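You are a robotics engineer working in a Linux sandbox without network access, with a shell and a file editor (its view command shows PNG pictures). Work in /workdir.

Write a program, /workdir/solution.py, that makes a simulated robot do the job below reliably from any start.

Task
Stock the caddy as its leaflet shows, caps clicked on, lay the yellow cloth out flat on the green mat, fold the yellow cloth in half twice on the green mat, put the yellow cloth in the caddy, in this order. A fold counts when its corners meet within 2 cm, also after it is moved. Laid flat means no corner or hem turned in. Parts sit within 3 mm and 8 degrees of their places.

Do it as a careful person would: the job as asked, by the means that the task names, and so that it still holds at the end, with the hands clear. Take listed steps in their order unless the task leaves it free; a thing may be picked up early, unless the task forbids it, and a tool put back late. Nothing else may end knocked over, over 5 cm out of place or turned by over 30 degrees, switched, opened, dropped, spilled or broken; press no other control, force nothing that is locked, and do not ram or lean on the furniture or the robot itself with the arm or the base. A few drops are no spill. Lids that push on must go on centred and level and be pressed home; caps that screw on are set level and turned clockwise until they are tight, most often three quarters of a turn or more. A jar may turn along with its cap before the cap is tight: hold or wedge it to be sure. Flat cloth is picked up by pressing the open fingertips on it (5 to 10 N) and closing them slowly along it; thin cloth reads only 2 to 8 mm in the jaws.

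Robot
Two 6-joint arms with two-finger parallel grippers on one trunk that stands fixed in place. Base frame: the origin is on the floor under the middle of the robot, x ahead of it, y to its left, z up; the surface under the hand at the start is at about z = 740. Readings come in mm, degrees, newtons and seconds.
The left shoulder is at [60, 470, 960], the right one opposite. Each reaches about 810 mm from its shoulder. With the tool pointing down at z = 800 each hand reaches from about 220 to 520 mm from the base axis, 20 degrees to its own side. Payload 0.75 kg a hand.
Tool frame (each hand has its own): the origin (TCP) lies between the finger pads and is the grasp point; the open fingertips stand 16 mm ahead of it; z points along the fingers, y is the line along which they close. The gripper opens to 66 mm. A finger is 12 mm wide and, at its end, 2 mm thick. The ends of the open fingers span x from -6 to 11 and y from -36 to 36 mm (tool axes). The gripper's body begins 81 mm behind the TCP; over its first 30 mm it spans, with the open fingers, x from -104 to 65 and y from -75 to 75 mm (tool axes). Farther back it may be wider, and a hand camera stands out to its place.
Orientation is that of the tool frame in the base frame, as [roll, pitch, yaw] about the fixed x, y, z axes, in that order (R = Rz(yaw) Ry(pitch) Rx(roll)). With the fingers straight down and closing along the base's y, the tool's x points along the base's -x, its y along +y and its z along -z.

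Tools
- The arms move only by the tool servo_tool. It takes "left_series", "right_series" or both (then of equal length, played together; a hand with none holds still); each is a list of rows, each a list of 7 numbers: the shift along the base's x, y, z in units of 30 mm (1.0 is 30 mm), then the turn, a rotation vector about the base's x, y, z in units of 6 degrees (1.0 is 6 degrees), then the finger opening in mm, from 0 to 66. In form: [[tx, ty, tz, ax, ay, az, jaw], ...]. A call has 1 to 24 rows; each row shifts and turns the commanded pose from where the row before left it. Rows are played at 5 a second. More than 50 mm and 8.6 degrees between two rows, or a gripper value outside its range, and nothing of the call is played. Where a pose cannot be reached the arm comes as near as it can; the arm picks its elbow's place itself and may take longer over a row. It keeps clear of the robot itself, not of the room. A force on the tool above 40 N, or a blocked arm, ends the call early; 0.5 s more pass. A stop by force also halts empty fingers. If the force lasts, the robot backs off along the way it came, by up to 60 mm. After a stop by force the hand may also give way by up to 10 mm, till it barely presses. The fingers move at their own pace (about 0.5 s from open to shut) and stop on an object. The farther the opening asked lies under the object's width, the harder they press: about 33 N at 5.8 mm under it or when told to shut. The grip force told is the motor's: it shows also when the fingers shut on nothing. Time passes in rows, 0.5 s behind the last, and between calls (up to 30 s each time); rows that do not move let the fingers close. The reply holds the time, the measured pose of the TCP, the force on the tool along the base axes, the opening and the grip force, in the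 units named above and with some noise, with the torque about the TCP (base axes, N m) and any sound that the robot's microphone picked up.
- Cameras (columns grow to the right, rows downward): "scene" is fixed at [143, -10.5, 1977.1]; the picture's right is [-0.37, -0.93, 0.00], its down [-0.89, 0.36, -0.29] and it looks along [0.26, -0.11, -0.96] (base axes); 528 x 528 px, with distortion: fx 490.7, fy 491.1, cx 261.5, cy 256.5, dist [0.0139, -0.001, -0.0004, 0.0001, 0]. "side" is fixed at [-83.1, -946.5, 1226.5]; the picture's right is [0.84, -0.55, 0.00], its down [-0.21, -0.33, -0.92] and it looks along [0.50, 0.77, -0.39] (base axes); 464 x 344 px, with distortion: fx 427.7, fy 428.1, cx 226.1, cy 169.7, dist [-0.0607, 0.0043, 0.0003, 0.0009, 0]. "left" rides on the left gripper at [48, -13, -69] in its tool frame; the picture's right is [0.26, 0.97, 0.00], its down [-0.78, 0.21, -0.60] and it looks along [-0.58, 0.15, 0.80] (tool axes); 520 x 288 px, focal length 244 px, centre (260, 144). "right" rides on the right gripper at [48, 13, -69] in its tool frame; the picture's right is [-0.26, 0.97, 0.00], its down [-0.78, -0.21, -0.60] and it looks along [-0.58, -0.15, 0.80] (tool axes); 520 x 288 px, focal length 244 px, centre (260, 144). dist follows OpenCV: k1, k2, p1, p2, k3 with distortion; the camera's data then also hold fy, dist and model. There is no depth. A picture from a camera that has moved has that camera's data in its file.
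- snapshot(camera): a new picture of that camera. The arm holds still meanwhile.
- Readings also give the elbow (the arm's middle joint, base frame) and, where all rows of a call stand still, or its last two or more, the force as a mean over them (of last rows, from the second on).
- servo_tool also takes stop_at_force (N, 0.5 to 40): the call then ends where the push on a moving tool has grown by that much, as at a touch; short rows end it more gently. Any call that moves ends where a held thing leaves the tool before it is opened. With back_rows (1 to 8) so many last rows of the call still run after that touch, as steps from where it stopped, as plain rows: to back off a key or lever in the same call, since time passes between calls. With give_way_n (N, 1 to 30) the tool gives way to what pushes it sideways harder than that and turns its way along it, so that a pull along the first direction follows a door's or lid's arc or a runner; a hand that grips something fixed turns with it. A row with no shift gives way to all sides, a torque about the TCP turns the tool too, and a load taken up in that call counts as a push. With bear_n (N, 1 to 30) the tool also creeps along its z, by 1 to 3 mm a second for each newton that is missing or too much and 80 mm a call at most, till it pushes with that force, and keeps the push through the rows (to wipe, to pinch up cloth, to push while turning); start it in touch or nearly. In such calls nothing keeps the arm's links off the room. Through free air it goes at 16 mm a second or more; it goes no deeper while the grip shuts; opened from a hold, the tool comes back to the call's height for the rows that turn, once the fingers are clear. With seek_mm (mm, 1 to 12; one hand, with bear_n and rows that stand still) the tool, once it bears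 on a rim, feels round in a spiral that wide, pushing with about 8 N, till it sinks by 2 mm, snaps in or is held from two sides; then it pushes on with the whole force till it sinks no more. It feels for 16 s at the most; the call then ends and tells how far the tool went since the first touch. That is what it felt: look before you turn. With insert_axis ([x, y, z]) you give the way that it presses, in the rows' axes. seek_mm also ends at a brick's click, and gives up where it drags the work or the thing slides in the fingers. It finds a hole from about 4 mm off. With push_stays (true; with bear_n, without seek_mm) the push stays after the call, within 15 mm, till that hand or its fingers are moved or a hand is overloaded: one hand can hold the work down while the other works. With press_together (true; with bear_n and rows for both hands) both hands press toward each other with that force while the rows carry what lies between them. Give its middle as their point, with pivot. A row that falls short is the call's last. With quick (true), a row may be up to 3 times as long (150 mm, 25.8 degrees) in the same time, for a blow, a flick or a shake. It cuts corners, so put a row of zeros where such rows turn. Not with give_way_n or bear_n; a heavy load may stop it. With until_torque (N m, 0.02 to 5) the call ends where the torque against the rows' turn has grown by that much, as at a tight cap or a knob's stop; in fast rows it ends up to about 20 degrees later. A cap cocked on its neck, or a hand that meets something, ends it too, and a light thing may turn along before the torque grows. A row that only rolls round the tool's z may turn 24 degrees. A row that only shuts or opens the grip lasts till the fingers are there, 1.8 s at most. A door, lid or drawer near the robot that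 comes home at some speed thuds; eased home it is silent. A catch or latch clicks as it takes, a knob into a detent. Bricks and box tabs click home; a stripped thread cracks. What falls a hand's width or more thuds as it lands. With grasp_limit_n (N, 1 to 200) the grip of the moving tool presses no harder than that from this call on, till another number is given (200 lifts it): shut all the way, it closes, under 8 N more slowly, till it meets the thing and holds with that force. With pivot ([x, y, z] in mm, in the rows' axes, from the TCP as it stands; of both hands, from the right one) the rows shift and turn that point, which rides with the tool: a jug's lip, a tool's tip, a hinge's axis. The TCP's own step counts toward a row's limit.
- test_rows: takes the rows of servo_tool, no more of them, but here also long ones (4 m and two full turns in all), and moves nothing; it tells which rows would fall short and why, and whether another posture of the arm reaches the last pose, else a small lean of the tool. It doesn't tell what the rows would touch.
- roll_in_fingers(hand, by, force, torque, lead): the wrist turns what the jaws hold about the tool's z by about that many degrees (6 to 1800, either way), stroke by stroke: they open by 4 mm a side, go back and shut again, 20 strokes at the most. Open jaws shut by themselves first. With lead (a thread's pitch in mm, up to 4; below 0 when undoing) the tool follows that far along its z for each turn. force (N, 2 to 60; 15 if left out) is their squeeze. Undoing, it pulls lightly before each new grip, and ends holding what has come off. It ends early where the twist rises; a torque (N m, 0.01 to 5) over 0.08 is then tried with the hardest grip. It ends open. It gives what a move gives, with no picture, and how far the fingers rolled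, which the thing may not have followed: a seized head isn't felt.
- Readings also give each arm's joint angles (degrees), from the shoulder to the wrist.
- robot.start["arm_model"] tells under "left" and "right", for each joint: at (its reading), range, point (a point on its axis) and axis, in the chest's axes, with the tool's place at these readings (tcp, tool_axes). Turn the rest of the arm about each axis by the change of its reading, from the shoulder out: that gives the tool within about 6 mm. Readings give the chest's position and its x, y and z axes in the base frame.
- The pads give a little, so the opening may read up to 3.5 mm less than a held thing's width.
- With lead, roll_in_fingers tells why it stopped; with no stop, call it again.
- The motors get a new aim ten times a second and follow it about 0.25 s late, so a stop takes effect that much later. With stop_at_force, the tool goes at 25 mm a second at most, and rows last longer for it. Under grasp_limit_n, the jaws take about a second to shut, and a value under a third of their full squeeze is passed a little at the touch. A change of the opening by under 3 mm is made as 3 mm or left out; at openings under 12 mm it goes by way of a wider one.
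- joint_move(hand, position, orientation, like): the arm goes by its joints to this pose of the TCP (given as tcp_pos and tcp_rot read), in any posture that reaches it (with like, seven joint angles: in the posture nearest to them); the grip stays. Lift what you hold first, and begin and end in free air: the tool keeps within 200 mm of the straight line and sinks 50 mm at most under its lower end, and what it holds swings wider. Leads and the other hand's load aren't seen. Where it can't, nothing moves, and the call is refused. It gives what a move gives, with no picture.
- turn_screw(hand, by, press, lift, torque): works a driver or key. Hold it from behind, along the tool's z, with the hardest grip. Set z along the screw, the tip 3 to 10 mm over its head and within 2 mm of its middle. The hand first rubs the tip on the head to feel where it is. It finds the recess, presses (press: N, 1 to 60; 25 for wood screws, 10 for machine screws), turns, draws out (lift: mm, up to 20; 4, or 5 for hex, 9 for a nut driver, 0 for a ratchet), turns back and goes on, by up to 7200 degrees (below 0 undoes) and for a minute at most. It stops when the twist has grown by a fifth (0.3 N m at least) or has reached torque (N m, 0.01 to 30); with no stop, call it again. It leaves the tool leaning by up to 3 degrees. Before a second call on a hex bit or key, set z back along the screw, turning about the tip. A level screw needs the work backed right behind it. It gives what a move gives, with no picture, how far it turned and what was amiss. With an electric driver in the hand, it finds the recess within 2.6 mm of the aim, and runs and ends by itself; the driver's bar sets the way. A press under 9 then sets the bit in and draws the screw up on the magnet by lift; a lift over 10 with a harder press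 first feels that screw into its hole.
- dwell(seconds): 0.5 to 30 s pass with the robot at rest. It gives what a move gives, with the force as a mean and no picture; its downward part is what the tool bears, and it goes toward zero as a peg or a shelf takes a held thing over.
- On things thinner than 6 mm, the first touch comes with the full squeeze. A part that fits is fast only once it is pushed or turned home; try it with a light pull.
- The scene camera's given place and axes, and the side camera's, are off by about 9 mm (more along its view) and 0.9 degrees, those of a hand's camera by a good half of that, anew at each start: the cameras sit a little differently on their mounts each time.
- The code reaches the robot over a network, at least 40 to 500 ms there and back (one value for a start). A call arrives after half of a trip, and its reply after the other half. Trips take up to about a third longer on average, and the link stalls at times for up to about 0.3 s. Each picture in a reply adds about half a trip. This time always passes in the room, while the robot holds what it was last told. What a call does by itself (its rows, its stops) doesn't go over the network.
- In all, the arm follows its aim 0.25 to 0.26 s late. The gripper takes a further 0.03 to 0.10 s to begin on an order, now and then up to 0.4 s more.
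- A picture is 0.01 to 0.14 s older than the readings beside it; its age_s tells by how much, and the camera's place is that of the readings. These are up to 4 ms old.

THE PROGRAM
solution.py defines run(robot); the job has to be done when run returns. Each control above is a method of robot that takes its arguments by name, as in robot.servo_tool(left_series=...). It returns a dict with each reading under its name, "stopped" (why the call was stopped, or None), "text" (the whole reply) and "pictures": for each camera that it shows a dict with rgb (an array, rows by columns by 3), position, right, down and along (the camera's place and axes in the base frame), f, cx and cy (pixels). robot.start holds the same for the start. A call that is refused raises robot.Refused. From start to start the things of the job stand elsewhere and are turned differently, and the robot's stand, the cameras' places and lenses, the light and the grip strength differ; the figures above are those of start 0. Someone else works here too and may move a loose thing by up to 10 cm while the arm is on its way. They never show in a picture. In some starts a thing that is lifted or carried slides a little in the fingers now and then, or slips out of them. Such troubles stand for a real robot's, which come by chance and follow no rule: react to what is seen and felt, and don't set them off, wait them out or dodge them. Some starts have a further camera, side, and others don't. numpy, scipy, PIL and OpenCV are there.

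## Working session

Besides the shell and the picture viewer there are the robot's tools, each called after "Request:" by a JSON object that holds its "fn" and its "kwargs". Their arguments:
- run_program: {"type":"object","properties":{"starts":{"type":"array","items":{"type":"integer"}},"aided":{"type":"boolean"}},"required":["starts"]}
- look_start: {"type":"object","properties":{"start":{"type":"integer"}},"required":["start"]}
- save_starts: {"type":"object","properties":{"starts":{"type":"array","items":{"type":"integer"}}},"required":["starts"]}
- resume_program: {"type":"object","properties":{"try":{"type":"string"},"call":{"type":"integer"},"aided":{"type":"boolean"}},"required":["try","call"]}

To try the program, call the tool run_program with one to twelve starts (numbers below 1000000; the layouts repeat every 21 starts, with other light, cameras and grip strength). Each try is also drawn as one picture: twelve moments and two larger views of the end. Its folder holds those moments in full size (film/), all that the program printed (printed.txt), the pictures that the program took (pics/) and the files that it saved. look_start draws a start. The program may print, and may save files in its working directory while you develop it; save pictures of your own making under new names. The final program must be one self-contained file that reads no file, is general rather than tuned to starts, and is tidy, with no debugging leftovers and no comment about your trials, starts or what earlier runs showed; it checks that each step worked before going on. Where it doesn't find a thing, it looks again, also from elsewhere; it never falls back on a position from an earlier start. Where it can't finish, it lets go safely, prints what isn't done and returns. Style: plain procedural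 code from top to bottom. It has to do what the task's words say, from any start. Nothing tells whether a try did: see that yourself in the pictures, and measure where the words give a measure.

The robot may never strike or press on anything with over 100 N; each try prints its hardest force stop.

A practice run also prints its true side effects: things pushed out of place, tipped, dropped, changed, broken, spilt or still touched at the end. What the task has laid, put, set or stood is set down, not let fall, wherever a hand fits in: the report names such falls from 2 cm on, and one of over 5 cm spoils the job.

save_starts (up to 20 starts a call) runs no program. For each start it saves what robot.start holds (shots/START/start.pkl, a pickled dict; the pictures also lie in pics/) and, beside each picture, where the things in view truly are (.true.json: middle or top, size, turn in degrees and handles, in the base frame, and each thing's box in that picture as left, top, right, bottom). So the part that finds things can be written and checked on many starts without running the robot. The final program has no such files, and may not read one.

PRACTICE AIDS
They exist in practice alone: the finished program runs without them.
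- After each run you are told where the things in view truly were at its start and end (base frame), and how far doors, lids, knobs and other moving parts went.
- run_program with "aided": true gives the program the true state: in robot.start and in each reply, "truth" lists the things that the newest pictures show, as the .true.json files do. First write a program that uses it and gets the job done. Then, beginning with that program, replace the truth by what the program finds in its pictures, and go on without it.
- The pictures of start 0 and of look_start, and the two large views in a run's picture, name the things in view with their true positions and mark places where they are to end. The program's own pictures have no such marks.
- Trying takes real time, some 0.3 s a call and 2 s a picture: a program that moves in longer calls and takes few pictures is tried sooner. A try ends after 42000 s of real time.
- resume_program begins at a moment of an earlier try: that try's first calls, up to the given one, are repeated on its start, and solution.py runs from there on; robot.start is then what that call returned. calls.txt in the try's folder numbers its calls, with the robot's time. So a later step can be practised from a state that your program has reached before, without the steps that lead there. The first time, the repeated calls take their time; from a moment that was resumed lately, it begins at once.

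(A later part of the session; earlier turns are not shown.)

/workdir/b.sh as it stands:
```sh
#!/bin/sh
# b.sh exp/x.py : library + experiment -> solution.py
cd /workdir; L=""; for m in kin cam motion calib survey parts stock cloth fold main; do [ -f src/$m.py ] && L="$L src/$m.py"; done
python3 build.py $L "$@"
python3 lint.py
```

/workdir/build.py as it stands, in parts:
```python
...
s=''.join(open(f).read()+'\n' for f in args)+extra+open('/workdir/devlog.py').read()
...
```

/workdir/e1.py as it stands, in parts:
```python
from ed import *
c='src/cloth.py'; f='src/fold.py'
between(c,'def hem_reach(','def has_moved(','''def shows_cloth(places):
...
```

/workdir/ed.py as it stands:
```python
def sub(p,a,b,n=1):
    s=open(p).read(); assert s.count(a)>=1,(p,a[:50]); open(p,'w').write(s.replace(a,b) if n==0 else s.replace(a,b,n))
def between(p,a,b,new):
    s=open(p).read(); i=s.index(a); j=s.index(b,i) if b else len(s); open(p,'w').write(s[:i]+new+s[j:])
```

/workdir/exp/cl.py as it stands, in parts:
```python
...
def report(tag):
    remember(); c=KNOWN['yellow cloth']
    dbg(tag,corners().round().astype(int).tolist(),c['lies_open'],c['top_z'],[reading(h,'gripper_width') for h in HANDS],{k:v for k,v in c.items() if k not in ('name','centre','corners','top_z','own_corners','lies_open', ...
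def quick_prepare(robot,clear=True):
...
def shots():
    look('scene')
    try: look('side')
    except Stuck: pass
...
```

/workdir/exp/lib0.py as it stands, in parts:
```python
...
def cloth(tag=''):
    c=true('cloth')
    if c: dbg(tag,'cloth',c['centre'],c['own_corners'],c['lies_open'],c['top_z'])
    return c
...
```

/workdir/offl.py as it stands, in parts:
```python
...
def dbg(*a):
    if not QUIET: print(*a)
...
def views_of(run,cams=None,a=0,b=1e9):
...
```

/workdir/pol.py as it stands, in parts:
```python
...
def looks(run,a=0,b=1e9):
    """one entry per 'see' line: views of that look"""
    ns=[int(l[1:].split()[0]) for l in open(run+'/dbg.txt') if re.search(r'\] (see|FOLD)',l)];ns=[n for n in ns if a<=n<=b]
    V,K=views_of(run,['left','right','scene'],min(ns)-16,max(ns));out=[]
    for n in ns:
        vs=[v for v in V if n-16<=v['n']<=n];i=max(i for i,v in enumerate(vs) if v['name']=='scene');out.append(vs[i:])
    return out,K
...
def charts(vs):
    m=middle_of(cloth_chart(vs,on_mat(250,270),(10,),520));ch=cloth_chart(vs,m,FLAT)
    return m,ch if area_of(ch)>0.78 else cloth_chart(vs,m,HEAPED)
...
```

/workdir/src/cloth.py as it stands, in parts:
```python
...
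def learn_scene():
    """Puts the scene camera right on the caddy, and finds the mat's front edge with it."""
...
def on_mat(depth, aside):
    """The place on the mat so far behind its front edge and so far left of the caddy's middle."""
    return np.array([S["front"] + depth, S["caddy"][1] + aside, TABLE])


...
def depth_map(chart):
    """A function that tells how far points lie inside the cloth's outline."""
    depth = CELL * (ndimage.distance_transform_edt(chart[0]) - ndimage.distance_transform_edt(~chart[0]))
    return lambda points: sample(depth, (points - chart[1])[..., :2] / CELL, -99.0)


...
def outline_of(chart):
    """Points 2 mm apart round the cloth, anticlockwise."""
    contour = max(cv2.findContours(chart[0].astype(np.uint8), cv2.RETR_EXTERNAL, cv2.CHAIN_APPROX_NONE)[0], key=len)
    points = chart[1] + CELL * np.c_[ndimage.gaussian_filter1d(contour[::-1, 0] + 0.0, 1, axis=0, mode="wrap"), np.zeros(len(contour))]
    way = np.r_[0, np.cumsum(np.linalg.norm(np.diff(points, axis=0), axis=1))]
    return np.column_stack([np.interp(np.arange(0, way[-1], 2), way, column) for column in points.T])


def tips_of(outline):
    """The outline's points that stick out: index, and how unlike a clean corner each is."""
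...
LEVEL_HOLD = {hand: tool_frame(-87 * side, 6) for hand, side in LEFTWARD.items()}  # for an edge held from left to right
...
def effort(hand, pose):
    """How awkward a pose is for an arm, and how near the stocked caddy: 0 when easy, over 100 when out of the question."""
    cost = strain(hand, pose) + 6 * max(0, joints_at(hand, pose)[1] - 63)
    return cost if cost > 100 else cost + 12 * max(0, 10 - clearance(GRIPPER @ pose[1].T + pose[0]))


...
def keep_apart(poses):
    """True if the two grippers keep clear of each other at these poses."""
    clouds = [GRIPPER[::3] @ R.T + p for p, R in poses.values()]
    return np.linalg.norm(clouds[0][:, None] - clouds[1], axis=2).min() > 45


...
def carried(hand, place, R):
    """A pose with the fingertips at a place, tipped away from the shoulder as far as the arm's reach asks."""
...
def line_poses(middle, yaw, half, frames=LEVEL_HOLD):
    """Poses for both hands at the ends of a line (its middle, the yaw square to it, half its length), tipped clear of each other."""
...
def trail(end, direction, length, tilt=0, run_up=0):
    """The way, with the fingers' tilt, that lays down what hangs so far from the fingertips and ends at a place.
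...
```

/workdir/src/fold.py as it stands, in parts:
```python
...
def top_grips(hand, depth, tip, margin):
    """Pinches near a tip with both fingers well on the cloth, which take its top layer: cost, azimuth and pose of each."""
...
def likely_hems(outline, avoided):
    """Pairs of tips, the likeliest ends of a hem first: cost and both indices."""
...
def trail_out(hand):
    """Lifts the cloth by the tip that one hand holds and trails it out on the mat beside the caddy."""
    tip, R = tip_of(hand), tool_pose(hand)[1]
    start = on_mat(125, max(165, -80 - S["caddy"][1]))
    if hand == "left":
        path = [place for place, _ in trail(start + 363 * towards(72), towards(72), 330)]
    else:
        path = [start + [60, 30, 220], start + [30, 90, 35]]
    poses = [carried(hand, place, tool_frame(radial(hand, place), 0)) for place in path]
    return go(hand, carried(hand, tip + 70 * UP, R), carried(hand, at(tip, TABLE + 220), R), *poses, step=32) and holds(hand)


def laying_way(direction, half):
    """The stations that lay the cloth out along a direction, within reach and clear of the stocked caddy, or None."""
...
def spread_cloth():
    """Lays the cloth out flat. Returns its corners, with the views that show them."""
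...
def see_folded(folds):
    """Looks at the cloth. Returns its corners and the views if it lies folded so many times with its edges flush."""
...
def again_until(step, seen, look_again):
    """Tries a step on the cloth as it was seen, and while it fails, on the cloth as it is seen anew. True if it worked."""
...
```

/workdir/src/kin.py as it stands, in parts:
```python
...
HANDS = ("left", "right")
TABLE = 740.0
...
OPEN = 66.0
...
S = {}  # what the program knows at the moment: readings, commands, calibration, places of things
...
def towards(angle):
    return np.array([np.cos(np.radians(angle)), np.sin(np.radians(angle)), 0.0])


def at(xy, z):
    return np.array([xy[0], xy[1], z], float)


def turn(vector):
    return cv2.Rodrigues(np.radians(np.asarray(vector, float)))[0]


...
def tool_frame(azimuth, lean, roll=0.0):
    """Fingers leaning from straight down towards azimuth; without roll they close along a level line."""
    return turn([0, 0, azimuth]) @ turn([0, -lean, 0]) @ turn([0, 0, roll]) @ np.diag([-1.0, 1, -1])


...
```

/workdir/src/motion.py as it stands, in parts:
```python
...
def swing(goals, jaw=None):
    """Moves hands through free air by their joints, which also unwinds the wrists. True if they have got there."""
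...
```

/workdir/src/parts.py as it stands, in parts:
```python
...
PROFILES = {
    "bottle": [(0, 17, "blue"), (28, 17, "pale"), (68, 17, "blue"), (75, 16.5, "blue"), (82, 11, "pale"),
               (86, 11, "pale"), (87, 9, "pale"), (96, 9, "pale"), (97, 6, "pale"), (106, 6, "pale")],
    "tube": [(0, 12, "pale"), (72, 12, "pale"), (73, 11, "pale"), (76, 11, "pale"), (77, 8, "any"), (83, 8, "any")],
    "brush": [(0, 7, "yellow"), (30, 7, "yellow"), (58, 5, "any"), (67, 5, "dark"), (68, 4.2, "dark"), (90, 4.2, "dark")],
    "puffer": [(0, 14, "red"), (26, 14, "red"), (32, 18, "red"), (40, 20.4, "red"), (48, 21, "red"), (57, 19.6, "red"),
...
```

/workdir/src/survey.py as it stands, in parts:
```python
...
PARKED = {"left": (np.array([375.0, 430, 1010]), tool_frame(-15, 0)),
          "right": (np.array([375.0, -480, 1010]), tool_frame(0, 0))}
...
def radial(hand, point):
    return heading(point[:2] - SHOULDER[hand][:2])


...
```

View /workdir/v/b.jpg

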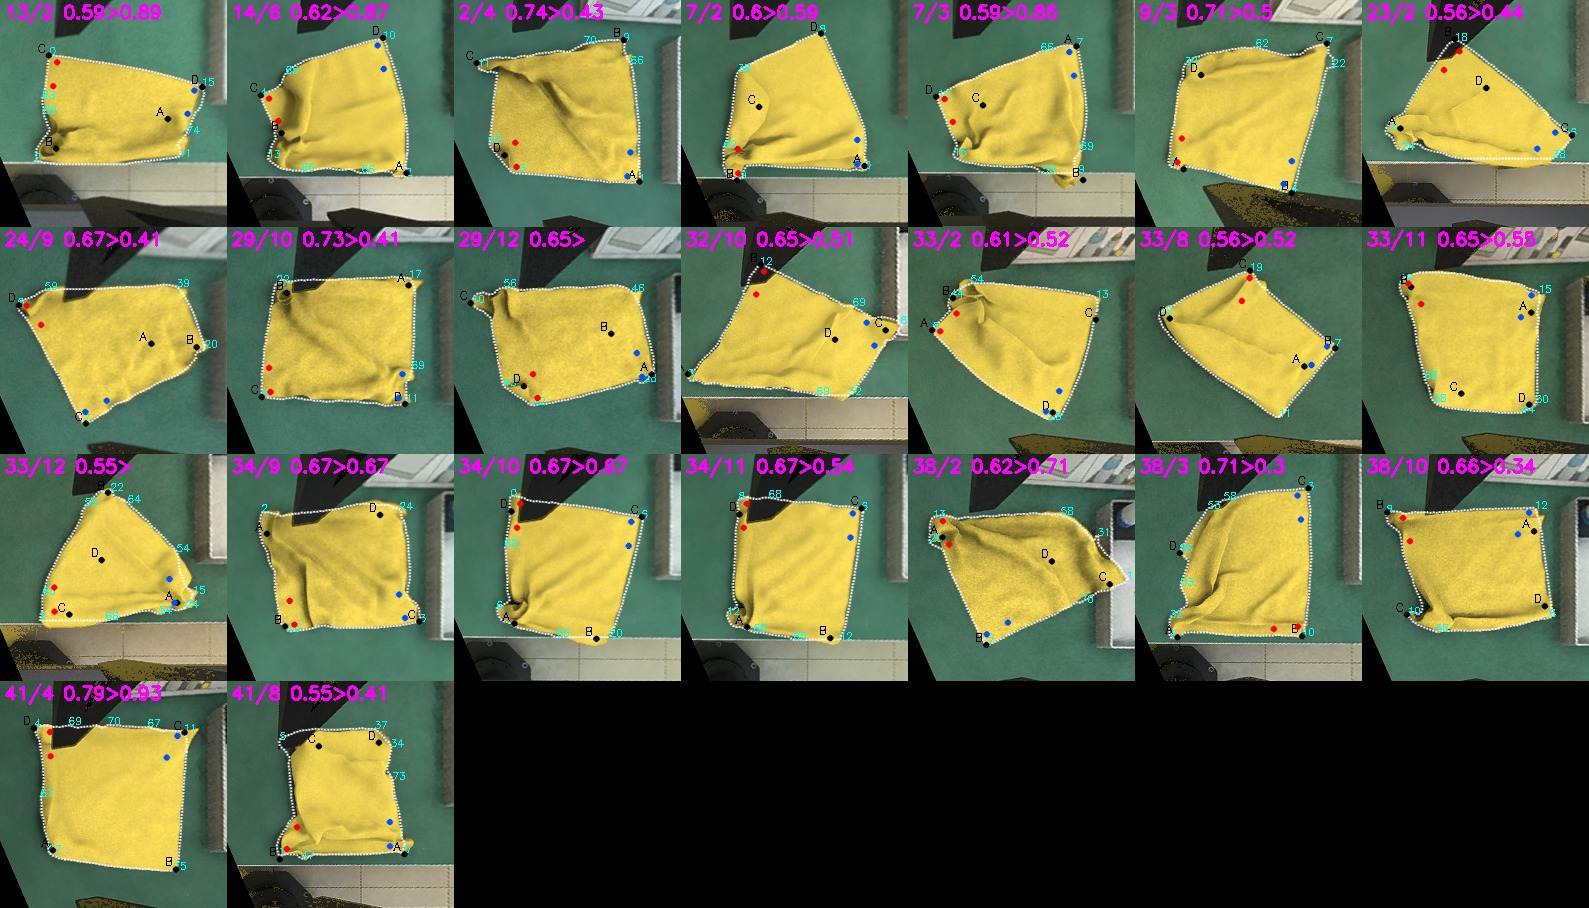

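View /workdir/v/a.jpg

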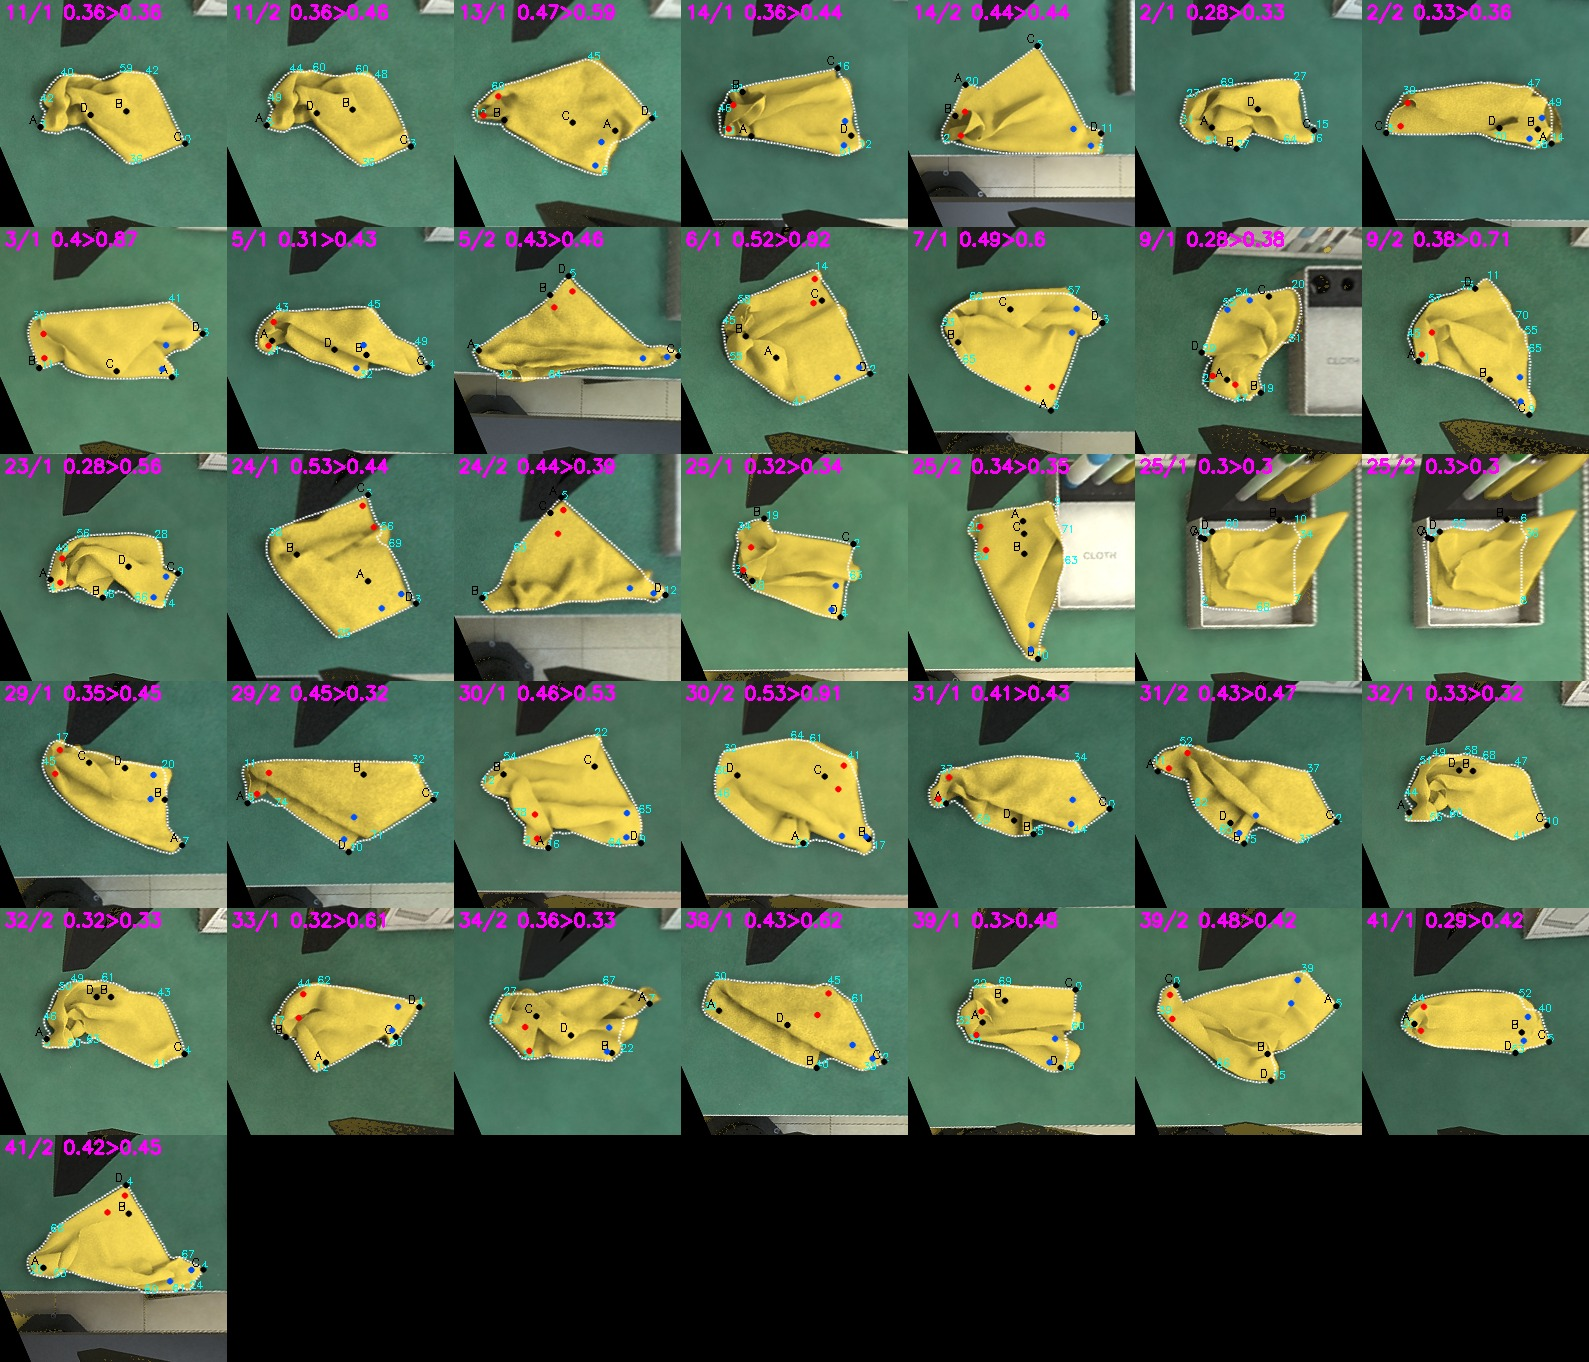

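```bash
cd /workdir && cat > t33.py <<'E'
from pol import *
import offl; offl.QUIET=True
for run,tag in (('022_start11','1'),('022_start2','1'),('032_start32','1')):
    run='runs/'+run;n=[int(l[1:].split()[0]) for l in open(run+'/dbg.txt') if '] see '+tag+' ' in l][0]
    sets,K=looks(run,n,n);m,ch=charts(sets[0]);o=outline_of(ch);d=depth_map(ch);print(run,S['caddy'].round(),S['front'],S['model']['right'][:9])
    for i,c in tips_of(o): g=top_grips('right',d,o[i],16);print(o[i].round()[:2],round(c),len(g),g and round(min(x[0] for x in g)))
    print([(round(c),round(np.linalg.norm(o[a]-o[b]))) for c,a,b in likely_hems(o,[])[:10]])
E
python3 t33.py
```

```text
runs/022_start11 [ 496. -163.   -0.] 252.0 [-0.   0.1 -0.2 -1.1  1.7  2.2 -0.  -0.  -1.6]
[562. 189.] 42 0 []
[566. 238.] 60 0 []
[559. 351.] 40 0 []
[509. 389.] 43 0 []
[460. 390.] 4 0 []
[393. 220.] 37 0 []
[431. 115.] 1 0 []
[(50, 183), (78, 182), (82, 276), (104, 183), (106, 276), (114, 182), (114, 284), (121, 205), (125, 207), (125, 268)]
runs/022_start2 [ 497. -209.   -0.] 254.39999999999998 [ 0.   0.4 -0.5 -0.9  1.2  1.9  0.  -0.  -3.2]
[470.  86.] 15 0 []
[561. 126.] 27 0 []
[550. 265.] 69 0 []
[528. 330.] 28 0 []
[480. 342.] 32 0 []
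[439. 295.] 51 0 []
[430. 235.] 27 0 []
[441. 146.] 65 0 []
[442.  97.] 17 0 []
[(72, 248), (76, 207), (78, 198), (96, 231), (109, 248), (118, 257), (119, 249), (121, 200), (125, 211), (126, 231)]
runs/032_start32 [ 493. -163.   -0.] 251.71311260445287 [ 0.    0.3  -0.32 -1.16  1.71  2.    0.    0.   -1.76]
[557. 187.] 47 0 []
[570. 247.] 69 0 []
[579. 282.] 58 0 []
[575. 342.] 50 0 []
[559. 367.] 52 0 []
[500. 395.] 44 0 []
[454. 394.] 3 0 []
[452. 349.] 56 0 []
[459. 310.] 60 0 []
[417. 189.] 42 0 []
[444. 128.] 10 0 []
[(39, 266), (49, 208), (75, 266), (103, 208), (111, 221), (116, 273), (118, 173), (127, 222), (129, 183), (129, 180)]
```

```bash
cd /workdir && python3 - <<'E'
from ed import *
f='src/fold.py'
sub(f,'start = on_mat(125, max(165, -80 - S["caddy"][1]))','start = on_mat(112, max(165, -80 - S["caddy"][1]))')
sub(f,'trail(start + 363 * towards(72), towards(72), 330)','trail(start + 352 * towards(81), towards(81), 320)')
E
cat > exp/h1.py <<'E'
def run(robot):
    quick_prepare(robot); learn_scene(); S['seated'] = list(PROFILES)
    S.update(until=470, lead=40, slack={1: 4, 2: 99})
    try:
        while not (again_until(fold_first, spread_cloth(), spread_cloth)
                   and again_until(fold_second, see_folded(1), lambda: see_folded(1))): dbg('fold: AGAIN')
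        again_until(put_in_caddy, see_folded(2), lambda: see_folded(2))
        see_folded(2)
    except Stuck as e: print(e)
    swing(PARKED, OPEN); shots(); report('END')
E
./b.sh exp/tab.py exp/cl.py exp/h1.py && cat > t34.py <<'E'
# dry run of the motion planning with a perfect arm
from offl import *
import offl,time;offl.QUIET=True
V,K=views_of('runs/032_start41',['scene'],430,433)
for h in HANDS: S['model'][h]=np.zeros(15)
for cad,front in (((500,-260),255),((500,-160),255),((550,-260),305),((500,-310),255)):
    S['caddy']=np.array([*cad,0.]);S['front']=front;S['leaflet']=cad[0]+158
    start = on_mat(112, max(165, -80 - S["caddy"][1]))
    print(cad,'trail',[round(effort('left',carried('left',p,tool_frame(radial('left',p),0)))) for p,_ in trail(start + 352 * towards(81), towards(81), 320)])
    for half in (55,70,90,115,135,170):
        t=time.time();r=[laying_way(towards(a),half) for a in (0,180)]
        print(' half',half,[w and [max(round(effort(h,s[h])) for s in w) for h in HANDS]+[all(keep_apart(s) for s in w)] for w in r],round(time.time()-t,1))
    end = at([S["front"] + 50, max(110, S["caddy"][1] + 278)], TABLE)
    way = [line_poses(place, 0, 134, {hand: turn([0, -tilt, 0]) @ LEVEL_HOLD[hand] for hand in HANDS}) for place, tilt in trail(end, towards(180), 125, 20, 70)]
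    print(' fold1',[[round(effort(h,s[h])) for s in way] for h in HANDS])
E
python3 t34.py
```

```text
undefined _STATE in restore
duplicates ['release']
(500, -260) trail [4, 3, 3, 0, 0, 0]
 half 55 [[3, 11, True], [17, 16, True]] 0.3
 half 70 [[3, 4, True], [13, 10, True]] 0.2
 half 90 [[4, 4, True], [5, 4, True]] 0.2
 half 115 [[3, 4, True], [4, 4, True]] 0.1
 half 135 [[4, 3, True], [4, 3, True]] 0.1
 half 170 [[3, 3, True], [4, 3, True]] 0.1
 fold1 [[0, 0, 0, 8, 16, 20], [3, 3, 0, 0, 0, 0]]
(500, -160) trail [4, 3, 3, 0, 0, 0]
 half 55 [None, [19, 8, True]] 2.8
 half 70 [[0, 17, True], [15, 6, True]] 1.6
 half 90 [[0, 12, True], [8, 4, True]] 0.7
 half 115 [[1, 7, True], [3, 4, True]] 0.2
 half 135 [[0, 4, True], [4, 4, True]] 0.2
 half 170 [[0, 4, True], [4, 4, True]] 0.2
 fold1 [[0, 0, 0, 8, 18, 21], [4, 4, 0, 0, 0, 0]]
(550, -260) trail [4, 4, 4, 0, 0, 0]
 half 55 [[4, 21, True], [9, 8, True]] 0.9
 half 70 [[7, 23, True], [6, 4, True]] 0.2
 half 90 [[4, 10, True], [4, 4, True]] 0.1
 half 115 [[4, 4, True], [4, 4, True]] 0.1
 half 135 [[4, 4, True], [4, 4, True]] 0.1
 half 170 [[4, 4, True], [4, 4, True]] 0.1
 fold1 [[1, 0, 0, 5, 14, 17], [3, 3, 4, 0, 0, 0]]
(500, -310) trail [4, 3, 3, 0, 0, 0]
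 half 55 [[11, 4, True], [16, 18, True]] 0.3
 half 70 [[7, 4, True], [10, 13, True]] 0.2
 half 90 [[3, 4, True], [3, 5, True]] 0.2
 half 115 [[4, 3, True], [3, 4, True]] 0.1
 half 135 [[4, 4, True], [4, 4, True]] 0.1
 half 170 [[3, 4, True], [4, 4, True]] 0.1
 fold1 [[0, 0, 0, 8, 16, 20], [3, 3, 0, 0, 0, 0]]
```

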